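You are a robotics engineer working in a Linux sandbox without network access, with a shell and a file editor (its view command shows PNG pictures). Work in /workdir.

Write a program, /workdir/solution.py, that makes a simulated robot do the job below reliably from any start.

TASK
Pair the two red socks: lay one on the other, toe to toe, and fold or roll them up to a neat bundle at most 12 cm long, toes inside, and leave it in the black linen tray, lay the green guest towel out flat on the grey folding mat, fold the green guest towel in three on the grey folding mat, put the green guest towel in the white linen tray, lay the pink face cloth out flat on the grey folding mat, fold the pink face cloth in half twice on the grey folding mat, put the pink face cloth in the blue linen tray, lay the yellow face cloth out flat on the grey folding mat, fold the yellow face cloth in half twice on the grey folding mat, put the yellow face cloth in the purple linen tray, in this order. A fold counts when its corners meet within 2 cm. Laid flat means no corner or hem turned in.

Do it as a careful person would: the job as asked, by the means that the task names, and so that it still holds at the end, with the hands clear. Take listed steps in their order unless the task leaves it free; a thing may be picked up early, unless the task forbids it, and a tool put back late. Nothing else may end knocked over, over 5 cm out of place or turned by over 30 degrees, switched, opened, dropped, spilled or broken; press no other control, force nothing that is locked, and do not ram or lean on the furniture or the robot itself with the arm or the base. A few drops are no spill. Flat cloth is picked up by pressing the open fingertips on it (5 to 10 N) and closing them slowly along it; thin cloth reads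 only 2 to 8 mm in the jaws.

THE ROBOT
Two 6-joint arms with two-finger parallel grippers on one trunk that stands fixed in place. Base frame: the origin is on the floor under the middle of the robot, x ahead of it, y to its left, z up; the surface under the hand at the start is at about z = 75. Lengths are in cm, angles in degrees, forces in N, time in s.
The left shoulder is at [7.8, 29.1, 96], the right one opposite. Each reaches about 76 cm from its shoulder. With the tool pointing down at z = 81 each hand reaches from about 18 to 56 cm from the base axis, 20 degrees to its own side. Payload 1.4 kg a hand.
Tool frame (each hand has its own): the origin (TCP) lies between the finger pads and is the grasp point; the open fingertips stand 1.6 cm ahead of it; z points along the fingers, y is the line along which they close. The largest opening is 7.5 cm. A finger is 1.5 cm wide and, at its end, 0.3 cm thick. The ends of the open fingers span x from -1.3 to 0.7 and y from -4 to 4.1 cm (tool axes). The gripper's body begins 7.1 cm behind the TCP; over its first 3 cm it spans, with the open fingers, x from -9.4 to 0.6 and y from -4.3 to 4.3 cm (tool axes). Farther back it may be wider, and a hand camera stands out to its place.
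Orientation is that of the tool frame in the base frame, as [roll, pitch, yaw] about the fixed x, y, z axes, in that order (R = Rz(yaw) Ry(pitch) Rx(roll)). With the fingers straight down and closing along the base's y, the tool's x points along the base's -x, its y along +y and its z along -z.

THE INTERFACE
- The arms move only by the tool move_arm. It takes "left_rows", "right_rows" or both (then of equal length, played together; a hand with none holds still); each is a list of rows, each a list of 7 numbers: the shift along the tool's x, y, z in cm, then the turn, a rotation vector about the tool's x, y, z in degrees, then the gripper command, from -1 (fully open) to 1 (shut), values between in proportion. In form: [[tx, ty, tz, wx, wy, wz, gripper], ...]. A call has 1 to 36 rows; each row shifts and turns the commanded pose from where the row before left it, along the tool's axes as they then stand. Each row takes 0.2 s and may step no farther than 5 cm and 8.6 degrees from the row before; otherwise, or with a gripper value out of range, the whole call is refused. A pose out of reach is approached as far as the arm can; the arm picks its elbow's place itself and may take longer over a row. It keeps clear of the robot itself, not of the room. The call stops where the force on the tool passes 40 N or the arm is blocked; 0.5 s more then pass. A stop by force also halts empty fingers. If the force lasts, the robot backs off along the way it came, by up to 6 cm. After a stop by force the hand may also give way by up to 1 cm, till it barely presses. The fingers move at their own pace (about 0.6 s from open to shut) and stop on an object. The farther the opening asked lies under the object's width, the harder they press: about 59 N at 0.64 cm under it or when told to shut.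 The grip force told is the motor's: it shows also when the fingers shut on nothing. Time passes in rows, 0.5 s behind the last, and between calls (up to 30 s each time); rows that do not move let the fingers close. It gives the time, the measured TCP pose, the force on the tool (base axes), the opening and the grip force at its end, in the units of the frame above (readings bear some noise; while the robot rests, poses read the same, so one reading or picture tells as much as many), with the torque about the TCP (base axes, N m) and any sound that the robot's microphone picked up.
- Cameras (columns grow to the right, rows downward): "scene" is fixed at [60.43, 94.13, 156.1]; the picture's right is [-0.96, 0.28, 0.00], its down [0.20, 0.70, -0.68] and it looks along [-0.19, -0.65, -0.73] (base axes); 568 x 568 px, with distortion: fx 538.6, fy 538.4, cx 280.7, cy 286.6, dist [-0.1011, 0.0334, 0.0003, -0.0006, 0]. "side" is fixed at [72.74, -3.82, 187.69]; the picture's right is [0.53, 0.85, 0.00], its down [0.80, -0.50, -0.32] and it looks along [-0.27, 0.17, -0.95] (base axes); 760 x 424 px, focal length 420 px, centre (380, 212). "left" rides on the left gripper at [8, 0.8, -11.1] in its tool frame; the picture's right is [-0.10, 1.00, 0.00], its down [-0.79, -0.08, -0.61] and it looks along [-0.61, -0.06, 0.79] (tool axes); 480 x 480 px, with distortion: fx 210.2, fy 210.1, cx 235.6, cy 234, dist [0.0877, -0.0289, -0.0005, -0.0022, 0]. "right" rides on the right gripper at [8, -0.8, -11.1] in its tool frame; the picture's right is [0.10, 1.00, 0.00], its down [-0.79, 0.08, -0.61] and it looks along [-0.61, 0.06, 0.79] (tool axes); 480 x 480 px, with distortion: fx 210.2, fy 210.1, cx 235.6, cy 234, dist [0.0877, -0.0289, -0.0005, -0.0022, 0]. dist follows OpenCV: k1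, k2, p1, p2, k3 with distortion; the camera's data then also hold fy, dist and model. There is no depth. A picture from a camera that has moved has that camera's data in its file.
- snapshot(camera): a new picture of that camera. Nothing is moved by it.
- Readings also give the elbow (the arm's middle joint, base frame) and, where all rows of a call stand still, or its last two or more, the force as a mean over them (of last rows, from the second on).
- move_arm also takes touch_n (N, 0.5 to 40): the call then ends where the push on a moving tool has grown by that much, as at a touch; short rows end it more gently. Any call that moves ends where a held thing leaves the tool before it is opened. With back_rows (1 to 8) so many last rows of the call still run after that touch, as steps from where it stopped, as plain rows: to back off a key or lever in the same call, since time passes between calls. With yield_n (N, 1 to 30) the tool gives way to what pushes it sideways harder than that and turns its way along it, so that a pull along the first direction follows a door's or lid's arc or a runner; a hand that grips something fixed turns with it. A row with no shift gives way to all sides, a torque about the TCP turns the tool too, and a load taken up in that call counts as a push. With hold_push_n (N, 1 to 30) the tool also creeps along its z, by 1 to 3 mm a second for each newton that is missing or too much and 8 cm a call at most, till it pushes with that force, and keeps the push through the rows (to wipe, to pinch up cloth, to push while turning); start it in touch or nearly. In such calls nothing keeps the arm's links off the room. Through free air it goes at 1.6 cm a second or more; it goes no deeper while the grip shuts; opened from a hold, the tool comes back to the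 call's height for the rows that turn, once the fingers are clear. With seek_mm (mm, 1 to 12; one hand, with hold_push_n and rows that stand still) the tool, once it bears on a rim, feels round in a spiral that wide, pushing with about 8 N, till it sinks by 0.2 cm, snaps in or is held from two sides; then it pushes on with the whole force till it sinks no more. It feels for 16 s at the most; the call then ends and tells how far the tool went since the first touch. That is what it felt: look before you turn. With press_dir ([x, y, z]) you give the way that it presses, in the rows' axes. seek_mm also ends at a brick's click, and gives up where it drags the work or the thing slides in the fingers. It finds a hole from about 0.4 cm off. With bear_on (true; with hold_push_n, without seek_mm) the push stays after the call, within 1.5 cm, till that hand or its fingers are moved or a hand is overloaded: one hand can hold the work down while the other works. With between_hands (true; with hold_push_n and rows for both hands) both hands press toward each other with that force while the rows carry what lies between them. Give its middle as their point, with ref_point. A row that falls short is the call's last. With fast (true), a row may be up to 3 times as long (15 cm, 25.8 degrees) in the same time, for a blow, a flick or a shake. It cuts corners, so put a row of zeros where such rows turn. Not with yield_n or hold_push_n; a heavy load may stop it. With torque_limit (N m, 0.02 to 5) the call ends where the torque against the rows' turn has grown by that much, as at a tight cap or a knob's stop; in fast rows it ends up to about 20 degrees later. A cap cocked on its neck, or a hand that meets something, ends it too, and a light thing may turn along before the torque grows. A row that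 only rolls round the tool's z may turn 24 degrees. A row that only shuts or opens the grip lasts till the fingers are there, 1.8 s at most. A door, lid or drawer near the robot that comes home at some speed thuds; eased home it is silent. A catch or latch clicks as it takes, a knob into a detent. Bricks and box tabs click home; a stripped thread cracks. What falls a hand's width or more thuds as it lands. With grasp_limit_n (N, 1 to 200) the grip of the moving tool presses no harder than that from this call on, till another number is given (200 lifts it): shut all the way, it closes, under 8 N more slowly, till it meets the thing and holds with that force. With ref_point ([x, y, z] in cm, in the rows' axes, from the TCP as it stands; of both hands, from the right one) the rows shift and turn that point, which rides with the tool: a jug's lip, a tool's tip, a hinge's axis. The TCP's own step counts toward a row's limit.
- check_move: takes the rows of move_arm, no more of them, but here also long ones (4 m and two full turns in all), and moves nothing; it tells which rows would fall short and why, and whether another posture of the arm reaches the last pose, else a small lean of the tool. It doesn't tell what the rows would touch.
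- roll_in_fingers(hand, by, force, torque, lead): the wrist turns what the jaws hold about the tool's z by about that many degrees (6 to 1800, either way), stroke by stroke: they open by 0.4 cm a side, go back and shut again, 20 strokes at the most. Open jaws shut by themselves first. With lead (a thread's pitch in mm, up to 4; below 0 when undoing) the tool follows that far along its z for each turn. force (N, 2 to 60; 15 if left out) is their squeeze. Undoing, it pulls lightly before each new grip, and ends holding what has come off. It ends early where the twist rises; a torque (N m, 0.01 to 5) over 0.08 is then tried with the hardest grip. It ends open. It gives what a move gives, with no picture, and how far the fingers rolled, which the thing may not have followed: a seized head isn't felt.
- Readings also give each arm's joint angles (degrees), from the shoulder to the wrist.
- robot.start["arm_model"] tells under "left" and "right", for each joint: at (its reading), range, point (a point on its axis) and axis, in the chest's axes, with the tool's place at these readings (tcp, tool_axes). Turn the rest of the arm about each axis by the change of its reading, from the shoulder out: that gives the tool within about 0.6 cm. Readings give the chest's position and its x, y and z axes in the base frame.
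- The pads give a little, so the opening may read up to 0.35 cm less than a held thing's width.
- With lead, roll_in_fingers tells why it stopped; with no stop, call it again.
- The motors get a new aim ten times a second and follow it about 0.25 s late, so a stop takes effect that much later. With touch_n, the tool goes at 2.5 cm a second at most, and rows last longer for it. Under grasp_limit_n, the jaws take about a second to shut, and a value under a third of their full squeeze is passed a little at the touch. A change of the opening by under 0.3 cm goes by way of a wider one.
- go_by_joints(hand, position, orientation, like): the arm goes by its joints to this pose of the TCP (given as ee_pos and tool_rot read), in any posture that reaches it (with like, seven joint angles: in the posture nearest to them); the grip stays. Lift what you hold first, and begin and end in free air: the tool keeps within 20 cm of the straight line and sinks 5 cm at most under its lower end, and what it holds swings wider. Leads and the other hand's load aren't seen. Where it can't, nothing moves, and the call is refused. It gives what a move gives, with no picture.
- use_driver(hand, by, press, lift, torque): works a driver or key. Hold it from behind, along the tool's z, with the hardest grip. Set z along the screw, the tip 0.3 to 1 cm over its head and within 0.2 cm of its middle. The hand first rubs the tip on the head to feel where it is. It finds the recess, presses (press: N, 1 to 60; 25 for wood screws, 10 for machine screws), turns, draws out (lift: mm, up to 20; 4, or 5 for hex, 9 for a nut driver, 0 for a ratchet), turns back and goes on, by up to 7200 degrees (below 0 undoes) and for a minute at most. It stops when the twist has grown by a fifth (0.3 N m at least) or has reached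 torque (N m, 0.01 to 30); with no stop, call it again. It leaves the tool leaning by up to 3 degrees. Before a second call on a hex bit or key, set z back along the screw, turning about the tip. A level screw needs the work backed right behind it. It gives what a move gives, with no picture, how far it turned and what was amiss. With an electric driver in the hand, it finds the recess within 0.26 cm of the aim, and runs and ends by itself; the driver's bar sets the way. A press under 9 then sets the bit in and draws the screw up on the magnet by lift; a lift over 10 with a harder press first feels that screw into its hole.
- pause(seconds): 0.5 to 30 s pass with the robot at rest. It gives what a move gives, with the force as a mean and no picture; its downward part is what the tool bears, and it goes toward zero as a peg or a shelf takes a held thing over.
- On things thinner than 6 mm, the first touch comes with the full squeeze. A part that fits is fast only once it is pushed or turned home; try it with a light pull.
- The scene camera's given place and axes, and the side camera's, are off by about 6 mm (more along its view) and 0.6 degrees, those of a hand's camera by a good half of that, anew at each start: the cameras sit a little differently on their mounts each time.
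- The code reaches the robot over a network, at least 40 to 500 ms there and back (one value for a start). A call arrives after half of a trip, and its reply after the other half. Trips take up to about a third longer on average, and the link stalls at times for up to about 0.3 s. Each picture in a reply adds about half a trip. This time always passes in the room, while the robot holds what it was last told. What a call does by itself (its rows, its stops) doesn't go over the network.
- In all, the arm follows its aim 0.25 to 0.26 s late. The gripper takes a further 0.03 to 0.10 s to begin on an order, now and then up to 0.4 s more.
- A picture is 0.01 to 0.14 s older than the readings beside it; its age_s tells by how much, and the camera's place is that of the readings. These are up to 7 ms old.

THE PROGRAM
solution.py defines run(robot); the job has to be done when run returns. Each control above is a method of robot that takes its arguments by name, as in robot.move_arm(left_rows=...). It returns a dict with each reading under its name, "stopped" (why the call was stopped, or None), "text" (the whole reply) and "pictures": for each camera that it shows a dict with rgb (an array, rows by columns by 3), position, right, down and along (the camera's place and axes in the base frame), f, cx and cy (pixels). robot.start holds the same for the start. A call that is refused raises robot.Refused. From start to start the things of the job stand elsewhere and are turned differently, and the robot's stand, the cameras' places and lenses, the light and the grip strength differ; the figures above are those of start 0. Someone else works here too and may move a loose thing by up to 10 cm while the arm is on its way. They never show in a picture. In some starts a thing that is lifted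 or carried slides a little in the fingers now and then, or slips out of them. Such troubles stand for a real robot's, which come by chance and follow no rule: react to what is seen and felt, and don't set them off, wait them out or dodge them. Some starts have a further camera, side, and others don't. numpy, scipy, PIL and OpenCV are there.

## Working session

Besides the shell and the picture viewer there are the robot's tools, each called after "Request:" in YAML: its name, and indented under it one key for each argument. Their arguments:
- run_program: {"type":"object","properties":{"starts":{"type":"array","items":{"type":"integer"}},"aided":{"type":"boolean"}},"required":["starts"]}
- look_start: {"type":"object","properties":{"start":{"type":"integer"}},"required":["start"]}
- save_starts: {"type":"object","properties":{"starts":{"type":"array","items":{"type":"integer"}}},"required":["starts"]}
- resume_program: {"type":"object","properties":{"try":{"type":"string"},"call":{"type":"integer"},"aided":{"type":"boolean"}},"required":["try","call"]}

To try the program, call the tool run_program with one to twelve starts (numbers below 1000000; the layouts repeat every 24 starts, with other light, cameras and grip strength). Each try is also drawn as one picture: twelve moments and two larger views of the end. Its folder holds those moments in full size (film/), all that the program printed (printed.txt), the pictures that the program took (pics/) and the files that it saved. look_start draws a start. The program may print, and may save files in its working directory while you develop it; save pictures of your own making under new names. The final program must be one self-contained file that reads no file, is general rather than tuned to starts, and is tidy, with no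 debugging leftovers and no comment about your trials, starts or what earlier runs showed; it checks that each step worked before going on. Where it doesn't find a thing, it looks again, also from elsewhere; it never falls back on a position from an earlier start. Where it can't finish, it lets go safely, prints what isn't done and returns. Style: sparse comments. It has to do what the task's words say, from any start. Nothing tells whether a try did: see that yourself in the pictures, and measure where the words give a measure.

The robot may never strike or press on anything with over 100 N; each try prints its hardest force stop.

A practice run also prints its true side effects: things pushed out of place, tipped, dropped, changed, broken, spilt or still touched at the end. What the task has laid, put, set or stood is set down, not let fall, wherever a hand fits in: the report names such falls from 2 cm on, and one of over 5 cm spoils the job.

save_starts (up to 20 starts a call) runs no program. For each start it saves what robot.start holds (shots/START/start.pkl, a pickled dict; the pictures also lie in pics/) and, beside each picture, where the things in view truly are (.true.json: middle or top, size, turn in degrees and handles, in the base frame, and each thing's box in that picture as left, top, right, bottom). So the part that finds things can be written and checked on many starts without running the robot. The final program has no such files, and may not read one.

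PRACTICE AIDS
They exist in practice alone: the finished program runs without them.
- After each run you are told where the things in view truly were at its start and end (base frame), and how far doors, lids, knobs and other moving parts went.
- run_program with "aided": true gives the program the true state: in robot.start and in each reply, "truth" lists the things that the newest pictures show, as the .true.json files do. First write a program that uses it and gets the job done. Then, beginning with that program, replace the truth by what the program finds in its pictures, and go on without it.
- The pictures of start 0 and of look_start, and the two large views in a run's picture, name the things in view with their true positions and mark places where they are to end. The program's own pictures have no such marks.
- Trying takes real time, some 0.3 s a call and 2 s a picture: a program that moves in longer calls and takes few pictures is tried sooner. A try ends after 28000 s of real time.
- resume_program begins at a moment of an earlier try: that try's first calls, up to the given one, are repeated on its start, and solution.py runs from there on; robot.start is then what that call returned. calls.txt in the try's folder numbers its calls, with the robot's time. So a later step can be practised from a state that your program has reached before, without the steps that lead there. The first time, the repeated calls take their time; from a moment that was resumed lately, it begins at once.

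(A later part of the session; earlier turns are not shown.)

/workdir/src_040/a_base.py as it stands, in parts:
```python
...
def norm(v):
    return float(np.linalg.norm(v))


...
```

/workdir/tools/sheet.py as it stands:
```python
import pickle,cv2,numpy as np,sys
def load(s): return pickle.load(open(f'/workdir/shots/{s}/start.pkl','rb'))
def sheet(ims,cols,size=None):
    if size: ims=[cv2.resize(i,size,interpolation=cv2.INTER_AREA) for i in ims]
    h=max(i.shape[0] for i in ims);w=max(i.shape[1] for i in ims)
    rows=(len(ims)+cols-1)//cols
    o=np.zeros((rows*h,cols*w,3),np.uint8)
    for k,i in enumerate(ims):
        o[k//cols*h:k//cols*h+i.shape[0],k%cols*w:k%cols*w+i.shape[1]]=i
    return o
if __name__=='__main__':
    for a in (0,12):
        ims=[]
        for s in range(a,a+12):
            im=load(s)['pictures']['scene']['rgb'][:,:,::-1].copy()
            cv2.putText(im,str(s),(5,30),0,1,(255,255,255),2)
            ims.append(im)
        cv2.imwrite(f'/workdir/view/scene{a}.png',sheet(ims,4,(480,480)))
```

View /workdir/view/a.png

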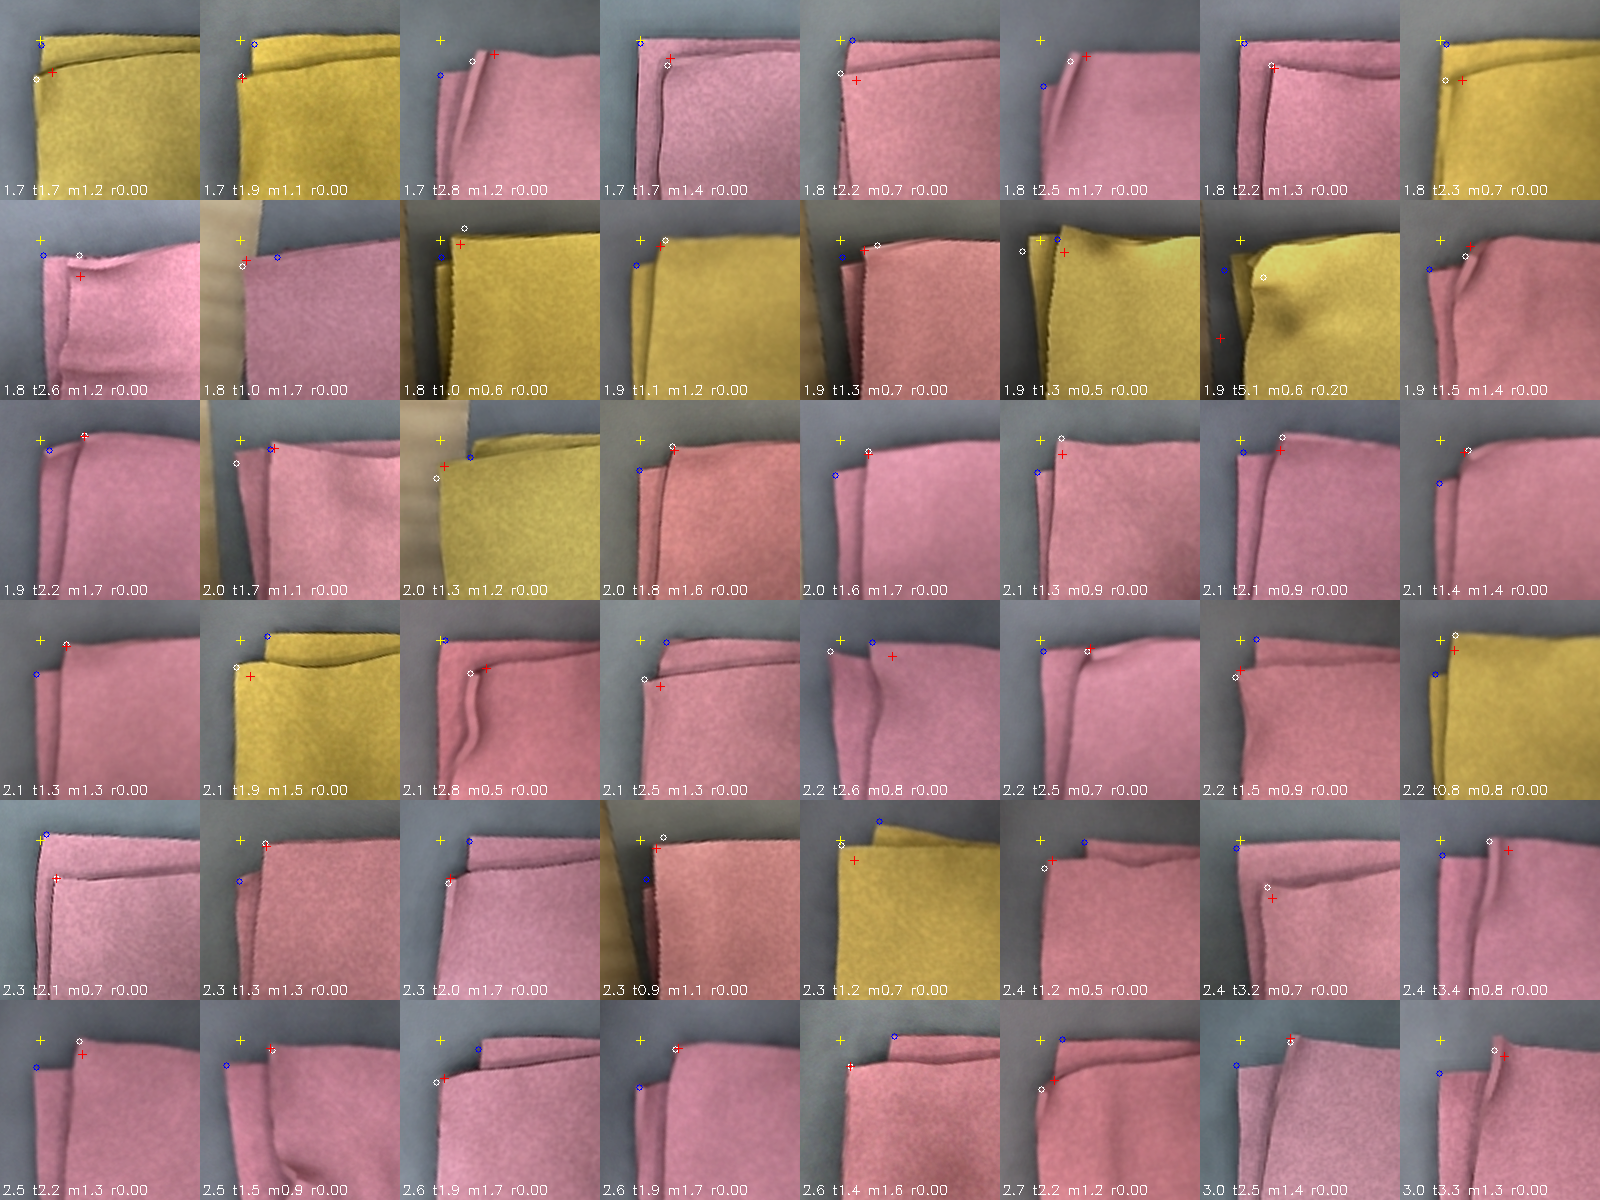

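```bash
cd /workdir; python3 /tmp/st2.py 040 | cut -c1-150; echo; python3 /tmp/st3.py 040
```

```text
144 k 26 tuck 1.0 sh 0.6 | L2-L1 [-0.1  1.3] L3-L4 [-2.3  2.2]
144 k 36 tuck 1.3 sh 0.6 | L2-L1 [ 0.4  1.2] L3-L4 [-0.5  1.7]
      quarter  in2.2 wi1.1 pa0.9      gap 0.72 L2 [ 0.2  1.3] L3 [-0.7  1.8] L4 [-0.8  0.5] z [ 0.3  0.8  2.3  2.2] err 1.9
      stowed   sb4.8 hd36.0 ru4.0 op3.5 gap 1.29 L2 [-0.2 -0.1] L3 [-0.3  0.2] L4 [-0.8 -1.1] z [ 0.4  1.1  2.4  2.4] err 1.4
144 k 72 tuck 1.3 sh 0.3 | L2-L1 [ 0.5  0.4] L3-L4 [-1.4  1.6]
      quarter  in2.2 wi0.7 pa0.9      gap 0.97 L2 [-0.0  0.8] L3 [-0.4  2.0] L4 [ 0.7  0.3] z [ 0.4  1.1  2.1  3.1] err 2.0
      stowed   sb3.8 hd36.0 ru5.5 op3.5 gap 1.22 L2 [ 0.5  0.7] L3 [ 0.2  0.6] L4 [ 1.0 -1.2] z [ 0.7  1.8  2.3  3.2] err 2.0
144 k107 tuck 1.3 sh 0.6 | L2-L1 [ 0.8  1.5] L3-L4 [-1.0  1.9]
      quarter  in2.2 wi0.7 pa0.9      gap 0.62 L2 [ 0.7  1.6] L3 [-0.2  1.7] L4 [ 1.1  1.5] z [ 0.3  0.6  1.3  2.0] err 1.9
      stowed   sb4.8 hd26.0 ru4.0 op3.5 gap 1.54 L2 [-0.3 -0.8] L3 [-0.5 -0.7] L4 [ 0.5 -0.6] z [ 0.4  1.0  1.6  2.2] err 1.0
146 k 34 tuck 1.0 sh 0.6 | L2-L1 [ 1.2  0.9] L3-L4 [ 0.3  1.3]
      quarter  in2.2 wi1.1 pa0.4      gap 1.01 L2 [ 0.9  0.9] L3 [-0.7  0.5] L4 [-1.2 -0.6] z [ 0.6  1.5  1.8  2.2] err 2.6
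      mat_quar sb4.8 hd26.0 ru4.0 op2.0 gap 1.32 L2 [ 0.8  1.4] L3 [-0.1  0.0] L4 [-1.0 -1.7] z [ 0.7  1.7  2.0  2.5] err 3.7
146 k 60 tuck 1.0 sh 0.3 | L2-L1 [ 0.7  0.6] L3-L4 [ 0.4  1.3]
      quarter  in2.2 wi1.1 pa0.4      gap 0.85 L2 [ 0.6  0.7] L3 [-1.5  0.2] L4 [-1.8 -0.5] z [ 0.3  0.7  0.3  1.1] err 2.7
      mat_quar sb4.8 hd26.0 ru5.5 op2.0 gap 1.82 L2 [ 1.8  0.8] L3 [ 0.4 -0.3] L4 [-0.4 -1.6] z [ 0.4  0.9  1.2  1.7] err 3.3
146 k 88 tuck 1.0 sh 0.3 | L2-L1 [ 0.6  0.8] L3-L4 [ 0.5  1.5]
      quarter  in2.2 wi1.1 pa0.4      gap 0.78 L2 [ 0.3  0.8] L3 [-1.1  1.2] L4 [-0.8 -0.3] z [ 0.3  0.8  1.2  3.0] err 1.6
      stowed   sb3.8 hd36.0 ru5.5 op2.0 gap 1.82 L2 [ 1.1  0.4] L3 [-0.3 -0.4] L4 [-0.4 -2.3] z [ 0.4  2.0  1.7  3.2] err 3.1
146 k123 tuck 1.0 sh 0.6 | L2-L1 [ 1.7  0.2] L3-L4 [ 0.2  1.2]
      quarter  in2.2 wi0.7 pa0.4      gap 0.55 L2 [ 1.2  0.6] L3 [-0.5  0.5] L4 [-0.8 -1.3] z [ 0.3  1.2  1.5  2.8] err 2.7
      mat_quar sb4.8 hd26.0 ru5.5 op3.5 gap 1.37 L2 [ 0.9  0.8] L3 [ 0.1 -0.8] L4 [-0.8 -3.4] z [ 0.3  1.4  1.9  3.1] err 4.6
148 k 43 tuck 1.0 sh 0.6 | L2-L1 [ 0.7  0.8] L3-L4 [-0.2  0.9]
      quarter  in2.2 wi0.7 pa0.4      gap 0.61 L2 [ 0.7  0.7] L3 [-1.1  0.8] L4 [-0.8 -0.5] z [ 0.5  0.9  0.3  1.8] err 1.9
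      stowed   sb3.8 hd26.0 ru4.0 op3.5 gap 1.78 L2 [ 0.6  0.7] L3 [-1.2 -1.0] L4 [-1.7 -2.6] z [ 0.8  1.5  0.7  2.0] err 4.0
148 k 85 tuck 1.0 sh 0.3 | L2-L1 [ 0.0  1.1] L3-L4 [-1.8  1.5]
      quarter  in2.2 wi0.7 pa0.9      gap 1.00 L2 [ 0.1  1.3] L3 [-1.4  1.5] L4 [ 0.4  0.4] z [ 0.3  0.5  1.3  3.0] err 2.1
      stowed   sb3.8 hd26.0 ru4.0 op3.5 gap 1.53 L2 [ 0.4  1.4] L3 [-0.7  0.7] L4 [ 0.3 -0.9] z [ 0.4  0.6  1.7  3.2] err 2.3
156 k 38 tuck 1.3 sh 0.3 | L2-L1 [ 0.5  1.3] L3-L4 [-1.0  2.0]
      quarter  in3.2 wi1.1 pa0.9      gap 1.57 L2 [ 0.4  1.4] L3 [-1.4  2.6] L4 [-0.7  1.0] z [ 0.3  0.7  2.0  2.8] err 3.0
      mat_quar sb4.8 hd36.0 ru4.0 op2.0 gap 1.37 L2 [-0.1  0.7] L3 [-1.0  1.3] L4 [-1.0 -0.5] z [ 0.2  0.9  2.4  2.8] err 1.8
      stowed   sb4.8 hd36.0 ru5.5 op3.5 gap 1.23 L2 [-0.4 -0.2] L3 [-0.3 -0.3] L4 [-1.3 -2.8] z [ 1.3  2.1  3.2  2.7] err 3.1
156 k 77 tuck 1.3 sh 0.6 | L2-L1 [ 0.5  0.9] L3-L4 [-1.0  1.4]
      quarter  in3.2 wi1.1 pa0.4      gap 0.57 L2 [-0.0  1.0] L3 [-1.1  0.8] L4 [ 0.1 -0.7] z [ 0.4  1.3  2.1  3.0] err 1.9
      stowed   sb3.8 hd36.0 ru4.0 op3.5 gap 1.83 L2 [ 0.3  0.3] L3 [ 0.2 -1.0] L4 [ 0.6 -3.0] z [ 0.9  2.1  2.2  3.2] err 3.3
156 k109 tuck 1.3 sh 0.6 | L2-L1 [ 0.2  0.7] L3-L4 [-1.9  1.5]
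      quarter  in2.2 wi0.7 pa0.4      gap 0.64 L2 [-0.2  0.9] L3 [-0.7  1.4] L4 [ 1.4  0.1] z [ 0.3  0.8  1.9  3.3] err 2.4
      mat_quar sb3.8 hd36.0 ru4.0 op2.0 gap 1.11 L2 [ 0.0  1.1] L3 [-0.0  1.4] L4 [ 1.6 -0.7] z [ 0.3  0.9  1.9  3.4] err 2.6
      stowed   sb4.8 hd36.0 ru4.0 op2.0 gap 1.49 L2 [ 0.1  1.1] L3 [-0.1  0.5] L4 [ 1.5 -1.6] z [ 0.5  1.6  2.3  3.5] err 3.1
157 k 34 tuck 1.3 sh 0.3 | L2-L1 [ 0.3  0.9] L3-L4 [-2.1  1.6]
      quarter  in3.2 wi0.7 pa0.9      gap 0.69 L2 [ 0.3  1.2] L3 [-0.1  1.4] L4 [ 1.5  0.2] z [ 0.3  0.6  1.2  2.4] err 2.0
      stowed   sb4.8 hd36.0 ru4.0 op2.0 gap 1.61 L2 [ 0.6  1.6] L3 [ 0.4  1.5] L4 [ 1.5  0.0] z [ 0.4  0.4  1.4  2.5] err 1.8
157 k 70 tuck 1.3 sh 0.6 | L2-L1 [ 0.6  1.5] L3-L4 [-0.5  1.7]
      quarter  in2.2 wi1.1 pa0.4      gap 1.05 L2 [ 0.7  1.6] L3 [-1.1  0.6] L4 [-0.7 -0.4] z [ 0.3  0.5  1.5  2.0] err 2.3
      mat_quar sb4.8 hd36.0 ru4.0 op2.0 gap 1.17 L2 [ 0.5  3.5] L3 [-0.8  1.5] L4 [-1.0  0.5] z [ 0.3  0.3  1.2  2.0] err 3.6
157 k 99 tuck 1.3 sh 0.6 | L2-L1 [ 0.2  1.3] L3-L4 [ 0.0  1.8]
      quarter  in3.2 wi1.1 pa0.9      gap 0.65 L2 [ 0.3  1.3] L3 [-1.1  1.2] L4 [-0.2 -0.2] z [ 0.3  0.8  0.9  2.0] err 1.7
      stowed   sb3.8 hd26.0 ru4.0 op2.0 gap 1.24 L2 [ 0.2  1.2] L3 [ 0.1  1.4] L4 [-0.0 -0.7] z [ 0.4  0.8  1.4  2.1] err 2.1
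161 k 45 tuck 1.3 sh 0.6 | L2-L1 [ 0.0  1.3] L3-L4 [-0.9  2.5]
      quarter  in2.2 wi1.1 pa0.4      gap 1.29 L2 [ 0.0  1.2] L3 [ -1.2 -10.6] L4 [-1.4 -5.4] z [ 0.8  1.3  1.6  1.8] err 11.9
161 k 69 tuck 1.0 sh 0.3 | L2-L1 [-0.2  1.0] L3-L4 [ 1.2  1.8]
      quarter  in2.2 wi1.1 pa0.4      gap 1.01 L2 [-0.1  1.3] L3 [ 0.0  1.0] L4 [-0.7 -0.4] z [ 0.3  0.6  1.8  2.3] err 1.8
      stowed   sb3.8 hd36.0 ru4.0 op2.0 gap 1.31 L2 [ 0.4  0.6] L3 [ 0.7 -1.1] L4 [ 0.0 -2.7] z [ 0.9  3.0  2.3  2.4] err 3.3
161 k102 tuck 1.0 sh 0.3 | L2-L1 [-1.5  0.4] L3-L4 [ 7.2  2.2]
161 k115 tuck 1.3 sh 0.6 | L2-L1 [-0.3  0.9] L3-L4 [ 2.3  2.2]
163 k 29 tuck 1.0 sh 0.3 | L2-L1 [ 0.6  1.7] L3-L4 [-0.9  2.1]
      quarter  in2.2 wi1.1 pa0.4      gap 0.67 L2 [ 0.4  1.7] L3 [-0.7  0.7] L4 [ 0.9 -0.9] z [ 0.3  1.2  2.6  2.1] err 2.6
      mat_quar sb3.8 hd36.0 ru4.0 op3.5 gap 1.10 L2 [ 0.1  2.3] L3 [-0.6  0.3] L4 [ 0.4 -0.6] z [ 0.3  1.0  1.8  2.2] err 2.9
163 k 60 tuck 1.3 sh 0.6 | L2-L1 [ 0.9  1.3] L3-L4 [-0.4  1.6]
      quarter  in2.2 wi0.7 pa0.4      gap 0.81 L2 [ 0.9  1.2] L3 [-0.3  1.1] L4 [ 0.4 -0.5] z [ 0.5  0.9  2.1  2.1] err 1.8
      stowed   sb3.8 hd36.0 ru5.5 op3.5 gap 1.84 L2 [ 0.6  0.7] L3 [-0.2 -0.7] L4 [-0.1 -2.3] z [ 1.2  1.8  2.2  2.2] err 3.0
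163 k 88 tuck 1.0 sh 0.3 | L2-L1 [ 1.1  1.6] L3-L4 [-0.2  1.7]
      quarter  in3.2 wi0.7 pa0.9      gap 0.70 L2 [ 1.4  1.4] L3 [-0.5  2.0] L4 [ 0.4  1.1] z [ 0.4  0.8  0.9  2.7] err 2.1
      stowed   sb4.8 hd26.0 ru4.0 op2.0 gap 1.41 L2 [ 1.0  1.2] L3 [ 0.2  1.2] L4 [-0.0 -0.7] z [ 0.6  1.1  1.6  3.0] err 2.2
163 k122 tuck 1.0 sh 0.6 | L2-L1 [ 0.7  0.9] L3-L4 [-1.9  1.8]
      quarter  in2.2 wi1.1 pa0.4      gap 0.67 L2 [ 0.1  1.2] L3 [-0.4  1.8] L4 [ 1.2  0.4] z [ 0.3  1.0  1.7  3.5] err 2.2
      stowed   sb4.8 hd36.0 ru5.5 op2.0 gap 1.95 L2 [ 0.3  0.9] L3 [ 1.2  0.6] L4 [ 2.4 -1.4] z [ 0.4  2.2  2.4  3.6] err 3.1

144 sto b4.8 h36 r4.0 o3.5 gap 1.3 [ 0.1  0.1 -0.0] [ 0.1 -0.4 -0.4] [-2.4 -3.4 -3.9] [-1.4 -1.6 -1.5] [-1.4 -1.6 -1.5] L1 moved [ 0.3  0.6  0.1] hang 11.6
144 sto b3.8 h36 r5.5 o3.5 gap 1.2 [ 0.0  0.0  0.0] [-0.1 -0.2 -0.3] [-1.3 -3.3 -4.6] [-0.0 -1.4 -1.5] [-0.1 -1.4 -1.5] L1 moved [ 0.0  0.4  0.0] hang 11.8
144 sto b4.8 h26 r4.0 o3.5 gap 1.5 [ 0.0  0.0  0.0] [-0.1 -0.2 -0.2] [-2.8 -3.4 -4.2] [-2.4 -2.4 -2.1] [-2.4 -2.4 -2.2] L1 moved [ 0.0  0.2  0.1] hang 11.2
146 mat b4.8 h26 r4.0 o2.0 gap 1.3 [-0.0  0.0  0.0] [-0.1  0.0 -0.1] [-1.4 -3.1 -4.3] [ 0.7 -0.5 -1.0] [ 0.6 -0.5 -1.2] L1 moved [ 0.2  0.5  0.1] hang 12.6
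146 mat b4.8 h26 r5.5 o2.0 gap 1.8 [-0.0  0.0  0.0] [ 0.1  0.1  0.0] [-0.5 -2.0 -3.3] [ 0.2 -0.8 -1.4] [ 0.2 -0.8 -1.5] L1 moved [ 0.6  0.8  0.0] hang 12.2
146 sto b3.8 h36 r5.5 o2.0 gap 1.8 [ 0.0  0.0  0.0] [-0.0 -0.1 -0.1] [-1.0 -3.1 -4.4] [-0.4 -1.7 -2.1] [-0.4 -1.6 -2.1] L1 moved [ 0.0  0.1 -0.0] hang 12.9
146 mat b4.8 h26 r5.5 o3.5 gap 1.4 [ 0.0  0.0 -0.0] [ 0.0  0.0 -0.3] [-1.5 -3.3 -4.8] [ 0.2 -1.3 -2.1] [ 0.3 -1.3 -2.2] L1 moved [ 0.2  1.0  0.0] hang 12.7
148 sto b3.8 h26 r4.0 o3.5 gap 1.8 [ 0.0  0.0  0.0] [ 0.0 -0.1 -0.2] [-1.0 -3.0 -4.5] [-0.1 -1.9 -2.2] [ 0.0 -1.8 -2.2] L1 moved [-0.0 -0.0 -0.0] hang 12.3
148 sto b3.8 h26 r4.0 o3.5 gap 1.5 [ 0.0  0.0  0.0] [ 0.0  0.1  0.1] [-0.5 -2.0 -3.2] [ 0.1 -0.8 -1.4] [ 0.1 -0.8 -1.3] L1 moved [-0.0 -0.0 -0.0] hang 11.0
156 mat b4.8 h36 r4.0 o2.0 gap 1.4 [-0.0  0.0  0.1] [-0.1 -0.2 -0.2] [-1.9 -3.4 -3.9] [-0.7 -1.4 -1.6] [-0.7 -1.4 -1.5] L1 moved [-0.0  0.6  0.0] hang 11.1
156 sto b4.8 h36 r5.5 o3.5 gap 1.2 [ 0.1 -0.0  0.0] [ 0.1 -0.2 -0.2] [-2.1 -3.6 -5.2] [-0.9 -1.6 -2.4] [-0.9 -1.6 -2.4] L1 moved [ 0.3  0.6  0.0] hang 12.2
156 sto b3.8 h36 r4.0 o3.5 gap 1.8 [ 0.0  0.0  0.0] [-0.1 -0.1 -0.2] [-1.3 -3.2 -5.1] [-0.6 -1.8 -2.3] [-0.7 -1.9 -2.3] L1 moved [-0.0  0.1  0.0] hang 11.9
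156 mat b3.8 h36 r4.0 o2.0 gap 1.1 [-0.0  0.1  0.1] [-0.0  0.1  0.1] [-1.0 -1.9 -3.9] [ 0.2  0.2 -0.8] [ 0.2  0.1 -0.8] L1 moved [ 0.0  0.0  0.1] hang 11.8
156 sto b4.8 h36 r4.0 o2.0 gap 1.5 [ 0.0  0.1  0.1] [ 0.0  0.1  0.3] [-1.1 -3.3 -4.8] [-0.0 -1.0 -1.1] [-0.0 -0.9 -0.9] L1 moved [ 0.0  0.1  0.0] hang 11.6
157 sto b4.8 h36 r4.0 o2.0 gap 1.6 [ 0.0  0.0 -0.0] [ 0.0  0.0 -0.1] [-1.0 -1.9 -2.8] [ 0.4  0.1 -0.1] [ 0.4  0.1 -0.1] L1 moved [ 0.0  0.0  0.4] hang 9.6
157 mat b4.8 h36 r4.0 o2.0 gap 1.2 [ 0.0 -0.1  0.0] [ 0.1 -0.0  0.3] [-1.7 -3.6 -4.2] [ 2.0  0.9  0.7] [ 2.0  0.9  0.8] L1 moved [ 0.2  0.3  0.0] hang 12.7
157 sto b3.8 h26 r4.0 o2.0 gap 1.2 [-0.1 -0.1 -0.1] [-0.1 -0.1 -0.1] [-0.7 -0.9 -2.3] [-0.1  0.2 -0.6] [-0.1  0.2 -0.5] L1 moved [ 0.1  0.3  0.1] hang 11.6
161 sto b3.8 h36 r4.0 o2.0 gap 1.3 [ 0.0  0.0  0.0] [ 0.0 -0.2 -0.3] [-0.7 -3.1 -3.8] [-0.7 -2.1 -2.0] [-0.7 -2.1 -2.3] L1 moved [ 0.0  0.0 -0.0] hang 13.0
163 mat b3.8 h36 r4.0 o3.5 gap 1.1 [ 0.0  0.0  0.0] [-0.0 -0.0 -0.0] [-1.0 -2.6 -3.0] [ 0.5 -0.4  0.0] [ 0.6 -0.3  0.2] L1 moved [ 0.0 -0.0  0.0] hang 12.4
163 sto b3.8 h36 r5.5 o3.5 gap 1.8 [ 0.0  0.0 -0.0] [ 0.0  0.0  0.0] [-1.1 -3.6 -4.2] [-0.5 -1.8 -1.8] [-0.5 -1.8 -1.8] L1 moved [-0.0 -0.0 -0.1] hang 12.2
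163 sto b4.8 h26 r4.0 o2.0 gap 1.4 [ 0.0  0.0  0.0] [ 0.0  0.0  0.0] [-0.8 -2.0 -4.3] [-0.1 -0.7 -1.8] [-0.2 -0.8 -1.8] L1 moved [ 0.0  0.6  0.1] hang 10.1
163 sto b4.8 h36 r5.5 o2.0 gap 1.9 [ 0.1  0.1  0.2] [ 0.0  0.1 -0.2] [-1.6 -3.2 -5.4] [-0.3 -1.1 -2.1] [-0.3 -1.1 -1.9] L1 moved [ 0.1  0.6  0.0] hang 11.7
[[ 0.0  0.0  0.0]
 [-0.0 -0.1 -0.1]
 [-1.3 -2.9 -4.1]
 [-0.2 -1.0 -1.4]
 [-0.2 -1.0 -1.4]]
[[ 0.0  0.1  0.1]
 [ 0.1  0.1  0.2]
 [ 0.6  0.7  0.8]
 [ 0.8  0.8  0.8]
 [ 0.8  0.8  0.9]]
```

```bash
cd /workdir; cat > /tmp/hf.py <<'E'
import json,glob,numpy as np,sys
np.set_printoptions(precision=1,suppress=True,linewidth=220,floatmode='fixed',sign=' ')
stage=sys.argv[1]; rows={'left':[],'right':[]}
for p in sys.argv[2:]:
 for f in sorted(glob.glob('/workdir/runs/%s_start*/res.jsonl'%p)):
    R=[json.loads(l) for l in open(f)]
    for i,r in enumerate(R):
        if r['what']==stage and r['C'] and 'grips' in r:
            C0=np.array(r['C0']); C=np.array(r['C']); w=np.array(r['way']); s=-np.array([-w[1],w[0]]); B=np.array([w,s]).T; q0=np.array(r['q0'])
            E=[x for x in R[:i] if x['what']=='ended'][-1]; CE=np.array(E['C'])
            for h,(pt,ends,out) in r['grips'].items():
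                P=[x for x in R[:i] if x['what']=='pinch' and x['hand']==h][-1]; D=[x for x in R[max(0,i-4):i] if x['what']=='drift' and x['hand']==h]
                m=np.linalg.norm(C0[:,:2]-pt,axis=1).argmin(); o=np.argsort(C0[:,:2]@w)[:2]; b=o[np.abs((C0[o,:2]-C0[m,:2])@s).argmin()]
                qb=q0[np.linalg.norm(q0-C0[b,:2],axis=1).argmin()]; qm=q0[np.linalg.norm(q0-C0[m,:2],axis=1).argmin()]
                seen=np.array(D[0]['seen'] or [0,0]) if D else np.zeros(2)
                sk=abs((out-np.degrees(np.arctan2(w[1],w[0]))+180)%360-180)
                rows[h].append([r['no'],sk,P['lean'],P['gap']*10,*((C[m]-C[b])[:2]@B),*((C0[b,:2]-qb)@B),*((C0[m,:2]-qm)@B),*((C[b]-C0[b])[:2]@B),*(seen@B),*((np.array(E['tips'][h])[:2]-ends-seen)@B),E['tips'][h][2]-75.3,*((CE[m,:2]-E['tips'][h][:2])@B),*((C[m]-CE[m])[:2]@B),C[m,2]-75.3,r['V'].get('comb',0)])
for h in rows:
    a=np.array(rows[h]); print(h,'\n   no  skew  lean gap | result w s | bottom-quad | top-quad | bottom moved | seen | tip-plan w s z | corner-tip | release | z comb'); print(a[np.argsort(a[:,4])]); print(np.median(a,0)); print(1.48*np.median(np.abs(a-np.median(a,0)),0))
E
python3 /tmp/hf.py half 040
```

```text
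left 
   no  skew  lean gap | result w s | bottom-quad | top-quad | bottom moved | seen | tip-plan w s z | corner-tip | release | z comb
[[144.0   3.8  14.5   6.7  -2.3   2.2  -0.6   0.3  -0.2   0.4   0.8  -1.0   0.3  -0.5   0.2   0.2   1.6   0.3  -1.7  -5.9  -0.1   1.3   0.0]
 [157.0  10.0   8.1   4.8  -2.1   1.6   0.2   0.1  -0.4  -0.2   1.1   0.1   0.4   0.3  -0.3   0.0   1.6   0.4  -2.1  -4.3  -0.3   1.4   0.0]
 [156.0   9.9   4.0   5.8  -1.9   1.5  -0.1   0.5  -0.6   0.1   0.7  -0.1  -0.0   0.1  -0.3  -0.3   1.5   0.2  -1.6  -4.4  -0.3   2.0   0.0]
 [163.0  10.1   8.1   4.7  -1.9   1.8  -0.2   0.7  -0.7  -0.5   0.6  -0.0   0.2   0.3   0.3  -0.1   1.8   0.1  -1.4  -5.3   0.2   1.9   0.0]
 [148.0  65.7  14.5   3.3  -1.8   1.5   0.0  -0.1   0.1  -0.3   0.0  -0.1  -0.4   0.2   0.1   0.2   1.5  -1.3   0.9  -3.0  -3.5   0.6   0.0]
 [144.0  10.3  14.5   5.8  -1.4   1.6  -0.2   0.1  -0.2  -0.3   0.4  -0.3   0.0   0.0  -0.1   0.1   1.5  -0.0  -1.6  -4.0  -0.9   0.7   0.0]
 [156.0   9.9  14.5   4.7  -1.0   1.4  -0.4   0.2  -0.3  -0.2   1.8  -0.1   1.1  -0.1  -0.3  -0.0   1.4   0.3  -1.6  -3.9  -0.5   1.7   0.0]
 [144.0  10.1  14.5   5.2  -1.0   1.9  -0.3   0.5  -0.2   0.3   0.8  -0.3   0.3   0.0  -0.2   0.1   1.5   0.2  -1.3  -3.9  -0.6   1.7   0.0]
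 [156.0  10.0   8.1   6.1  -1.0   2.0  -0.4   0.1  -0.9   0.5   0.5   0.1   0.3   0.1  -0.1   0.0   1.5   0.2  -0.5  -4.0  -1.4   0.8   0.0]
 [163.0   9.7   4.0   5.4  -0.9   2.1  -0.5   0.3  -0.4   0.2   0.6  -0.1   0.5   0.0  -0.2   0.0   1.8   0.1  -1.3  -4.0  -0.1   2.0   0.0]
 [161.0  51.0  37.2   4.8  -0.9   2.5  -0.1   0.2  -0.7   0.0   1.0   0.1   0.8   0.5   0.3   0.5   1.4   0.5  -0.2  -4.7  -1.9   2.1   0.0]
 [157.0  10.1  14.5   5.6  -0.5   1.7  -0.3   0.1  -0.5  -0.1   0.5  -0.2   0.0   0.0   0.4   0.1   1.5   0.5  -1.9  -4.3  -0.4   2.0   0.0]
 [144.0   9.7  14.5   3.7  -0.5   1.7   0.0   0.3  -0.4   0.4   0.4  -0.2   0.0   0.0  -0.2   0.2   1.6   0.1  -1.1  -3.1  -1.3   0.9   0.0]
 [163.0  10.0   8.1   4.0  -0.4   1.6  -0.2   0.4  -0.8  -0.0   0.5  -0.2   0.5  -0.0  -0.3  -0.2   1.4   0.1  -1.0  -3.6  -0.8   1.0   0.0]
 [163.0  10.0   8.1   4.6  -0.2   1.7  -0.6   0.4  -0.0  -0.5   0.3  -0.2  -0.0  -0.1  -0.2  -0.0   1.7   0.1  -1.2  -3.3  -0.4   2.1   0.0]
 [148.0  10.2  14.5  12.8  -0.2   0.9   0.1  -0.3  -0.9   0.8   1.1  -0.1   0.8  -0.0  -0.1  -0.0   1.6   1.3  -2.5  -4.1  -0.5   2.7   0.0]
 [157.0  10.2  27.3   6.0   0.0   1.8  -0.1  -0.0   0.1   0.0   0.8   0.1   0.6  -0.1  -0.3   0.1   1.4   0.2  -1.4  -3.0  -0.6   2.1   0.0]
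 [146.0  15.9  21.4   4.7   0.2   1.2  -0.2   0.1  -0.3  -0.6   1.0  -0.0   1.0   0.2  -0.1  -0.1   1.4   0.1  -1.4  -3.2  -1.0   1.6   0.0]
 [146.0  10.2  32.2   4.6   0.3   1.3  -0.1   0.4  -0.7  -0.1   2.0  -0.2   1.8   0.7  -0.3  -0.0   1.4  -0.0  -1.7  -2.4  -1.1   2.0   0.0]
 [146.0  16.3  27.3   5.1   0.4   1.3   0.4   0.7  -0.5  -0.2   1.3  -0.3   1.2   0.7  -0.2  -0.1   1.4   0.2  -1.6  -2.0  -1.0   2.6   0.0]
 [146.0  16.2  21.4   5.4   0.5   1.5  -0.1   0.6  -0.6  -0.4   1.8  -0.0   1.0   0.8   0.1   0.1   1.5   0.6  -2.0  -2.3  -0.5   3.0   0.0]
 [161.0  30.2  37.2   4.9   1.2   1.8   0.4  -0.6  -0.5  -0.4  -0.3   0.1   0.1   0.3   0.1  -0.1   1.3   0.8  -0.9  -2.4  -1.9   2.2   0.0]
 [161.0  50.9  37.2   5.1   2.3   2.2  -0.4  -0.1  -0.2  -0.3   0.5   0.2   0.6   0.1   0.3   0.3   1.4   0.1   0.2  -1.7  -2.3   3.0   0.0]
 [161.0  30.2  37.2   5.6   7.2   2.2  -0.8   0.4  -0.2  -0.2   0.2  -0.8   0.5  -0.3   0.4   0.4   1.6   0.6  -0.8   2.4  -1.2   2.5   0.0]]
[156.0  10.2  14.5   5.1  -0.5   1.7  -0.2   0.2  -0.4  -0.1   0.7  -0.1   0.4   0.1  -0.1   0.0   1.5   0.2  -1.4  -3.7  -0.7   2.0   0.0]
[ 10.4   0.4   9.6   0.7   1.2   0.3   0.3   0.3   0.3   0.3   0.4   0.2   0.5   0.3   0.2   0.1   0.1   0.2   0.5   1.0   0.6   0.7   0.0]
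right 
   no  skew  lean gap | result w s | bottom-quad | top-quad | bottom moved | seen | tip-plan w s z | corner-tip | release | z comb
[[161.0   9.8   4.0   7.6  -1.5   0.4   0.1  -0.1  -0.1   0.3   1.3  -0.2   1.0   0.3  -0.2  -0.2   1.5   0.6   1.8  -4.5  -0.3   1.7   0.0]
 [161.0  10.1   4.0   5.7  -0.3   0.9   0.4  -0.6  -0.0   0.3   0.8   0.8   0.8   0.6  -0.2  -0.2   1.5   0.5   1.6  -3.4   0.3   1.4   0.0]
 [161.0   9.8   4.0   4.5  -0.2   1.0   0.0  -0.9  -1.0  -0.3   0.8   0.4   0.6   0.3   0.0   0.0   1.5  -0.1  -0.0  -2.9   1.5   0.8   0.0]
 [144.0  10.2   8.1   7.5  -0.1   1.3   0.1  -0.2  -0.7   0.2   0.8  -0.1   0.6  -0.3  -0.1   0.1   1.6   1.0   1.9  -4.1   0.9   1.4   0.0]
 [161.0  10.0   4.0   5.1   0.0   1.3   0.1  -0.7  -0.5   0.2   1.3   0.5   1.2   0.6  -0.1  -0.3   1.5   0.5   1.6  -3.4   0.5   1.3   0.0]
 [148.0  10.3   4.0   4.9   0.0   1.1  -0.5  -0.7  -0.2   0.1   0.9   0.5  -0.1   0.0   0.0  -0.1   1.3   1.1   1.0  -3.5   1.5   0.9   0.0]
 [156.0  10.1  14.5   6.9   0.2   0.7  -0.0   0.0  -0.4  -0.2   1.1   0.3   0.6  -0.3  -0.2  -0.1   1.4   0.8   1.8  -3.1   0.8   2.0   0.0]
 [157.0   9.8   4.0   6.7   0.2   1.3  -0.0  -0.6  -0.5   0.6   1.1   0.5   0.9  -0.3  -0.2   0.0   1.5   0.1   1.4  -2.8   1.3   1.5   0.0]
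 [157.0  16.0   8.1   7.3   0.3   0.9  -0.6  -0.3  -0.9  -0.6   0.8   0.3   0.6   0.0  -0.1  -0.0   1.4   0.1   0.4  -3.0   1.9   0.5   0.0]
 [144.0  10.3   8.1   5.7   0.4   1.2   0.1  -0.5  -0.6  -0.1   1.7   0.3   0.8   0.0   0.0  -0.3   1.5   0.5   1.8  -2.4   0.9   1.7   0.0]
 [144.0   9.7   8.1   6.1   0.5   0.4  -0.4   0.3  -0.4   0.1   0.7   0.1   0.5   0.0   0.1   0.1   1.5   0.3   1.7  -2.9   0.5   2.4   0.0]
 [156.0  10.1   8.1   5.8   0.5   0.9  -0.1   0.1   0.1   0.2   1.1   0.1   0.6   0.0  -0.2   0.0   1.6   0.8   1.9  -2.8   0.6   2.2   0.0]
 [156.0  10.0   8.1   8.1   0.5   1.3   0.2  -0.3  -0.4  -0.0   0.8   0.3   0.4  -0.3   0.1  -0.1   1.6   0.6   1.3  -2.5   1.5   1.2   0.0]
 [163.0  16.3  27.3   5.1   0.6   1.7   0.3  -0.3  -0.3  -0.2   1.2   0.3  -0.1  -0.3   0.2   0.1   1.3   1.6   2.3  -2.5   1.2   1.5   0.0]
 [157.0   9.9   8.1   3.8   0.6   1.5  -0.4  -0.4  -0.3   0.2   1.0   0.3   0.6   0.0  -0.1   0.0   1.5   0.2   1.7  -2.7   0.9   0.6   0.0]
 [146.0   9.8   4.0   5.4   0.6   0.8   0.3  -0.2  -0.3  -0.3   1.3   0.4   0.7   0.5  -0.1  -0.0   1.4   0.6   1.5  -1.9   0.7   1.6   0.0]
 [163.0   9.9  14.5   5.4   0.7   0.9   0.7   0.0   0.4  -0.4   1.7   0.2   0.4  -0.3  -0.1   0.2   1.3   1.3   2.2  -1.8   0.8   2.1   0.0]
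 [146.0   9.7   4.0  11.9   0.7   0.6   0.0  -0.3  -0.3  -0.3   1.4   0.2   0.6  -0.2  -0.0  -0.0   1.4   0.4   1.5  -1.8   0.7   0.7   0.0]
 [148.0   9.8   8.1   4.7   0.7   0.8  -0.2  -0.7  -0.3  -0.0   1.1   0.2   0.6  -0.0   0.2  -0.1   1.4   0.3   1.3  -2.7   0.7   1.9   0.0]
 [144.0   9.9   8.1   5.6   0.8   1.5  -0.2  -0.4  -0.5   0.3   0.9   0.0   0.6  -0.3   0.0   0.0   1.6   0.8   2.0  -3.2   0.7   1.8   0.0]
 [163.0  10.0  14.5   5.1   0.9   1.3   1.1  -0.5   0.2  -0.5   0.7   0.4   0.7  -0.5  -0.1  -0.1   1.4   1.2   2.0  -2.4   1.1   1.7   0.0]
 [163.0  10.0  14.5   4.9   1.1   1.6   1.1  -0.6   0.6   0.4   0.7   0.6   0.9  -0.4  -0.1  -0.3   1.4   2.3   2.4  -3.1   1.4   1.5   0.0]
 [146.0   9.8   4.0  11.3   1.2   0.9  -0.0  -0.7  -0.1  -0.2   0.8   0.3   0.3  -0.2  -0.1  -0.0   1.5   1.1   1.7  -2.5   0.5   1.9   0.0]
 [146.0  10.1   4.0   6.2   1.7   0.2  -0.3   0.4   0.1  -0.4   1.0   0.1   0.5  -0.1   0.1   0.0   1.5   0.8   1.8  -2.0   0.6   2.1   0.0]]
[156.0  10.0   8.1   5.7   0.5   1.0   0.0  -0.4  -0.3  -0.0   1.0   0.3   0.6  -0.1  -0.1  -0.0   1.5   0.6   1.7  -2.8   0.8   1.6   0.0]
[ 10.4   0.2   6.0   1.2   0.4   0.4   0.4   0.4   0.3   0.3   0.3   0.2   0.2   0.3   0.1   0.1   0.1   0.5   0.4   0.5   0.4   0.5   0.0]
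```

```bash
cd /workdir; cat > /tmp/ts.py <<'E'
import json,glob,numpy as np,sys
np.set_printoptions(precision=1,suppress=True,linewidth=220,floatmode='fixed',sign=' ')
for p in sys.argv[1:]:
 for f in sorted(glob.glob('/workdir/runs/%s_start*/res.jsonl'%p)):
    R=[json.loads(l) for l in open(f)]
    for i,r in enumerate(R):
        if r['what'] in('stowed','mat_third') and r['C'] and 'towel' in r['name'] and 'grips' in r:
            (h,(pt,ends,out)),=r['grips'].items(); C0=np.array(r['C0']); C=np.array(r['C']); q0=np.array(r['q0']); q=np.array(r['quad'])
            a0=np.array([np.cos(np.radians(out)),np.sin(np.radians(out))]); a1=np.array(r['way'])
            def rel(C,q,a):
                B=np.array([a,[-a[1],a[0]]]).T; c=(C[:,:2]-q.mean(0))@B; Q=(q-q.mean(0))@B; return c,Q
            c0,Q0=rel(C0,q0,a0); c1,Q1=rel(C,q,a1)
            if np.ptp(Q0[:,0])<18: continue
            sg=np.sign(c0); o=np.lexsort((sg[:,1],-sg[:,0]))
            def ins(c,Q): return np.array([(Q[(np.sign(Q)==sg[j]).all(1).argmax()]-c[j])*sg[j] for j in o])
            print(p,r['no'],r['what'][:3],h[0],{k:v for k,v in r['V'].items() if k in('sbite','sdip','hdip','open','run','tcomb')},'err %.1f'%r['err']); 
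            print('   before',*np.c_[ins(c0,Q0),C0[o,2]-75.3]); print('   after ',*np.c_[ins(c1,Q1),C[o,2]-75.3], np.ptp(Q1,axis=0))
E
python3 /tmp/ts.py 030 031 040; python3 tools/vs.py 6 266 '040_start1[456][15569]/v/*_corner' >/dev/null
```

```text
030 100 sto l {'sbite': 4.6, 'open': 3.5} err 8.4
   before [ 0.7  3.8  2.2] [ 1.0 -0.1  1.7] [ 0.8  1.7  2.5] [ 0.6 -0.3  1.3]
   after  [ 1.1  1.5  1.8] [ 2.0  8.2  3.1] [ 1.6  2.7  0.8] [-2.0 11.7  0.4] [ 28.3  17.8]
030 101 sto l {'sbite': 4.0, 'open': 3.5} err 3.5
   before [ 0.2  1.9  0.9] [-0.4  0.1  0.3] [ 0.8  1.3  0.9] [ 0.0  0.1  0.3]
   after  [ 2.2  1.1  1.0] [ 1.0  0.4  0.4] [ 0.1  3.5  3.2] [ 1.6  1.3  2.5] [ 27.4  16.8]
030 101 sto l {'sbite': 4.0, 'open': 2.0} err 3.2
   before [-0.1  3.3  1.7] [ 0.5 -1.0  1.1] [ 2.7  3.1  1.7] [-0.4  0.5  0.6]
   after  [ 0.9  3.1  2.3] [ 2.3 -0.5  3.0] [-0.1 -0.2  2.3] [-0.1  2.4  0.0] [ 29.3  18.0]
030 108 sto l {'sbite': 4.6, 'open': 2.0} err 2.6
   before [ 0.6  1.3  1.8] [ 1.0  0.3  2.5] [ 1.1  0.7  2.5] [ 0.4  0.6  2.9]
   after  [ 0.6  1.3  1.1] [ 2.1  0.3  3.2] [-0.2  2.4  2.0] [ 1.6  2.0  4.7] [ 30.0  20.7]
030 109 sto l {'sbite': 4.0, 'open': 3.5} err 9.8
   before [ 0.4  1.1  2.4] [ 1.1  0.4  1.8] [ 1.7  0.8  2.1] [ 0.7  0.3  2.5]
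   after  [-0.7  2.3  1.4] [ 0.6  0.5  1.6] [ 8.1  5.5  3.2] [-0.1  0.1  0.8] [ 30.1  17.2]
030 113 sto r {'sbite': 4.6, 'open': 3.5} err 6.4
   before [ 0.1  0.2  1.1] [ 1.6  3.8  0.7] [-0.2  0.3  0.4] [ 0.5  3.9  1.0]
   after  [ 2.0 -0.2  0.6] [ 1.3  1.4  1.0] [ 0.3  2.8  0.4] [ 0.3  6.4  1.5] [ 28.3  17.6]
030 118 sto l {'sbite': 4.0, 'open': 3.5} err 7.0
   before [ 1.0  0.7  3.8] [ 2.5  2.9  2.1] [ 0.5  1.1  1.6] [ 0.5  0.7  3.4]
   after  [ 3.8 -1.4  0.4] [ 1.2  3.1  3.2] [-0.2  6.7  0.4] [  1.4  10.0   1.4] [ 27.2  13.5]
030 96 sto l {'sbite': 4.0, 'open': 2.0} err 2.4
   before [ 0.2  1.2  2.7] [ 1.6 -0.1  4.4] [ 3.0  2.9  2.2] [ 0.3  4.0  2.4]
   after  [-0.3  1.7  1.2] [ 0.6  0.4  1.3] [ 1.8  1.5  3.2] [ 0.5  1.4  0.4] [ 30.4  22.8]
030 96 sto l {'sbite': 4.6, 'open': 3.5} err 3.4
   before [ 0.3  0.9  1.1] [ 1.2  0.8  3.5] [ 1.8  2.4  2.3] [ 0.9  0.9  3.5]
   after  [-0.3  1.0  1.0] [ 1.8  2.0  3.6] [ 0.6  2.1  1.5] [ 1.8  2.9  6.4] [ 29.5  19.1]
030 96 sto l {'sbite': 4.0, 'open': 2.0} err 2.3
   before [ 0.6  0.9  1.1] [ 1.3  0.2  3.2] [ 1.9  2.2  2.4] [ 0.5  0.2  2.3]
   after  [ 0.3  1.3  1.0] [ 0.5  1.0  2.7] [ 0.5  2.2  1.2] [ 0.9  1.1  2.8] [ 28.2  16.1]
030 98 sto l {'sbite': 4.0, 'open': 2.0} err 7.1
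   before [ 0.5  1.0  1.2] [ 1.7  1.2  3.9] [ 0.4  1.1  0.9] [ 0.8  0.2  1.9]
   after  [ 0.4  0.5  1.0] [ 2.5  1.4  4.5] [ 3.1  5.4  0.9] [-0.7 15.7  0.4] [ 29.3  20.0]
030 98 sto l {'sbite': 4.0, 'open': 2.0} err 2.2
   before [ 1.4  3.3  2.3] [ 2.0  0.5  3.3] [ 0.1  1.3  0.9] [ 0.4  0.3  1.8]
   after  [ 1.0  0.8  1.7] [ 2.2  0.3  3.4] [ 0.5  2.0  0.4] [ 1.1  0.7  3.2] [ 28.1  17.5]
030 98 sto l {'sbite': 4.6, 'open': 3.5} err 8.7
   before [ 1.8  2.7  2.4] [ 0.8  1.0  2.6] [ 0.1  1.9  0.8] [ 0.5  1.3  3.3]
   after  [ 8.2  2.9  1.6] [ 0.1  4.5  3.0] [ 2.8  5.7  0.4] [  1.6  13.6   0.4] [ 28.0  18.1]
031 122 sto r {'sbite': 3.8, 'sdip': 13.0, 'run': 4.0, 'open': 3.5} err 4.6
   before [ 0.2  0.0  1.1] [ 0.8  2.8  1.0] [-0.2 -0.4  0.4] [ 0.3  2.1  1.1]
   after  [-0.0  4.2  0.4] [ 1.5  3.5  1.2] [ 0.7 -0.2  0.7] [ 1.8  4.3  1.8] [ 27.5  16.0]
031 125 mat l {'sbite': 4.8, 'sdip': 20.0, 'run': 5.5, 'open': 2.0} err 3.0
   before [ 0.7  2.1  1.6] [ 0.7  1.6  1.6] [ 0.3  1.3  1.0] [ 1.6  1.1  2.5]
   after  [ 0.4  3.0  1.1] [ 0.4  2.1  0.3] [ 0.6  0.8  1.5] [ 2.5  0.4  1.4] [ 27.5  18.4]
031 125 mat l {'sbite': 4.8, 'sdip': 20.0, 'run': 5.5, 'open': 3.5} err 3.9
   before [ 0.2  3.0  1.1] [ 0.5  2.0  0.3] [ 0.6  0.7  1.5] [ 2.5  0.6  1.4]
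   after  [ 0.1  3.1  1.0] [ 0.1  2.5  0.3] [ 0.9  0.5  2.0] [ 3.8  0.9  0.0] [ 28.4  19.2]
031 125 sto l {'sbite': 3.8, 'sdip': 13.0, 'run': 4.0, 'open': 2.0} err 4.9
   before [ 1.0  2.9  1.0] [-0.6  2.4  0.3] [ 0.8  0.7  2.0] [ 3.9 -0.3  0.0]
   after  [ 0.0  4.8  0.8] [ 0.1  1.7  3.1] [ 1.2  1.3  2.3] [ 4.9 -0.5  0.4] [ 29.8  14.9]
031 128 mat r {'sbite': 4.8, 'sdip': 20.0, 'run': 4.0, 'open': 3.5} err 3.0
   before [ 1.2  1.7  2.9] [ 0.8  1.6  0.9] [ 0.4  0.8  2.2] [ 0.4  1.3  1.5]
   after  [ 0.0  2.7  1.0] [ 0.3  3.0  0.8] [ 0.3  0.7  1.2] [ 0.8  0.8  1.3] [ 25.7  15.3]
031 128 mat l {'sbite': 3.8, 'sdip': 20.0, 'run': 5.5, 'open': 3.5} err 2.7
   before [-0.6  2.7  1.0] [ 1.0  2.8  0.8] [ 0.4  0.6  1.2] [ 0.6  1.0  1.3]
   after  [-0.1  1.3  1.6] [ 1.9  1.9  0.9] [ 0.7  0.3  1.9] [ 0.6  1.1  1.3] [ 26.5  14.8]
031 128 sto l {'sbite': 3.8, 'sdip': 20.0, 'run': 4.0, 'open': 3.5} err 1.8
   before [-0.3  1.3  1.6] [ 2.0  1.8  0.9] [ 0.7  0.2  1.9] [ 0.5  1.2  1.3]
   after  [ 0.8  1.5  2.2] [ 0.4  1.4  1.0] [-0.0  0.7  1.2] [-0.2  1.8  1.5] [ 26.2  15.1]
031 130 mat r {'sbite': 4.8, 'sdip': 13.0, 'run': 5.5, 'open': 3.5} err 3.3
   before [ 2.4  4.0  1.6] [ 0.2  0.8  1.5] [ 0.4  2.5  1.5] [ 0.5  0.7  2.5]
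   after  [ 0.4  3.3  1.6] [ 0.6  0.5  2.2] [ 0.4  1.8  1.2] [ 1.6  1.1  2.8] [ 27.2  13.9]
031 130 mat r {'sbite': 3.8, 'sdip': 13.0, 'run': 4.0, 'open': 2.0} err 3.6
   before [ 1.0  3.2  1.6] [ 0.5  0.6  2.2] [ 0.1  1.8  1.2] [ 1.8  0.8  2.8]
   after  [ 1.0  3.5  1.9] [ 0.0  0.9  2.6] [-0.5  2.9  1.0] [ 2.1  0.8  3.2] [ 28.1  17.3]
031 130 sto l {'sbite': 4.8, 'sdip': 20.0, 'run': 4.0, 'open': 3.5} err 3.6
   before [ 0.2  3.6  1.9] [ 0.2  0.9  2.6] [ 0.1  2.9  1.0] [ 1.8  1.2  3.2]
   after  [ 0.4  3.6  1.0] [ 0.4  1.4  1.4] [ 0.1  2.3  1.2] [ 1.5  1.5  4.7] [ 27.0  15.6]
040 145 mat r {'sbite': 3.8, 'sdip': 13.0, 'hdip': 26.0, 'run': 4.0, 'open': 3.5} err 2.3
   before [ 0.2  0.4  0.8] [ 1.6  1.3  4.3] [ 1.9  1.4  2.8] [ 0.3  1.1  1.6]
   after  [ 0.2  1.5  0.9] [ 1.5 -0.0  1.7] [ 1.6  1.7  1.0] [ 0.7 -0.1  2.2] [ 27.1  16.5]
040 149 mat l {'sbite': 3.8, 'sdip': 20.0, 'hdip': 26.0, 'run': 4.0, 'open': 2.0} err 3.8
   before [ 0.4  0.1  0.9] [ 1.0  0.8  1.5] [ 0.5 -0.2  0.3] [-0.5  3.9  0.9]
   after  [ 1.0  0.3  0.5] [ 0.8  1.6  1.1] [ 3.1  2.2  0.2] [-0.1  3.9  0.3] [ 27.2  15.8]
040 165 mat r {'sbite': 3.8, 'sdip': 20.0, 'hdip': 26.0, 'run': 5.5, 'open': 2.0} err 3.5
   before [ 0.3  0.1  1.9] [ 0.2  1.1  2.1] [ 0.5  0.4  2.7] [ 2.3  2.8  1.7]
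   after  [ 0.4  0.3  1.2] [ 0.5  0.7  1.5] [ 0.4  0.8  2.8] [ 1.8  3.0  2.1] [ 27.2  13.1]
```

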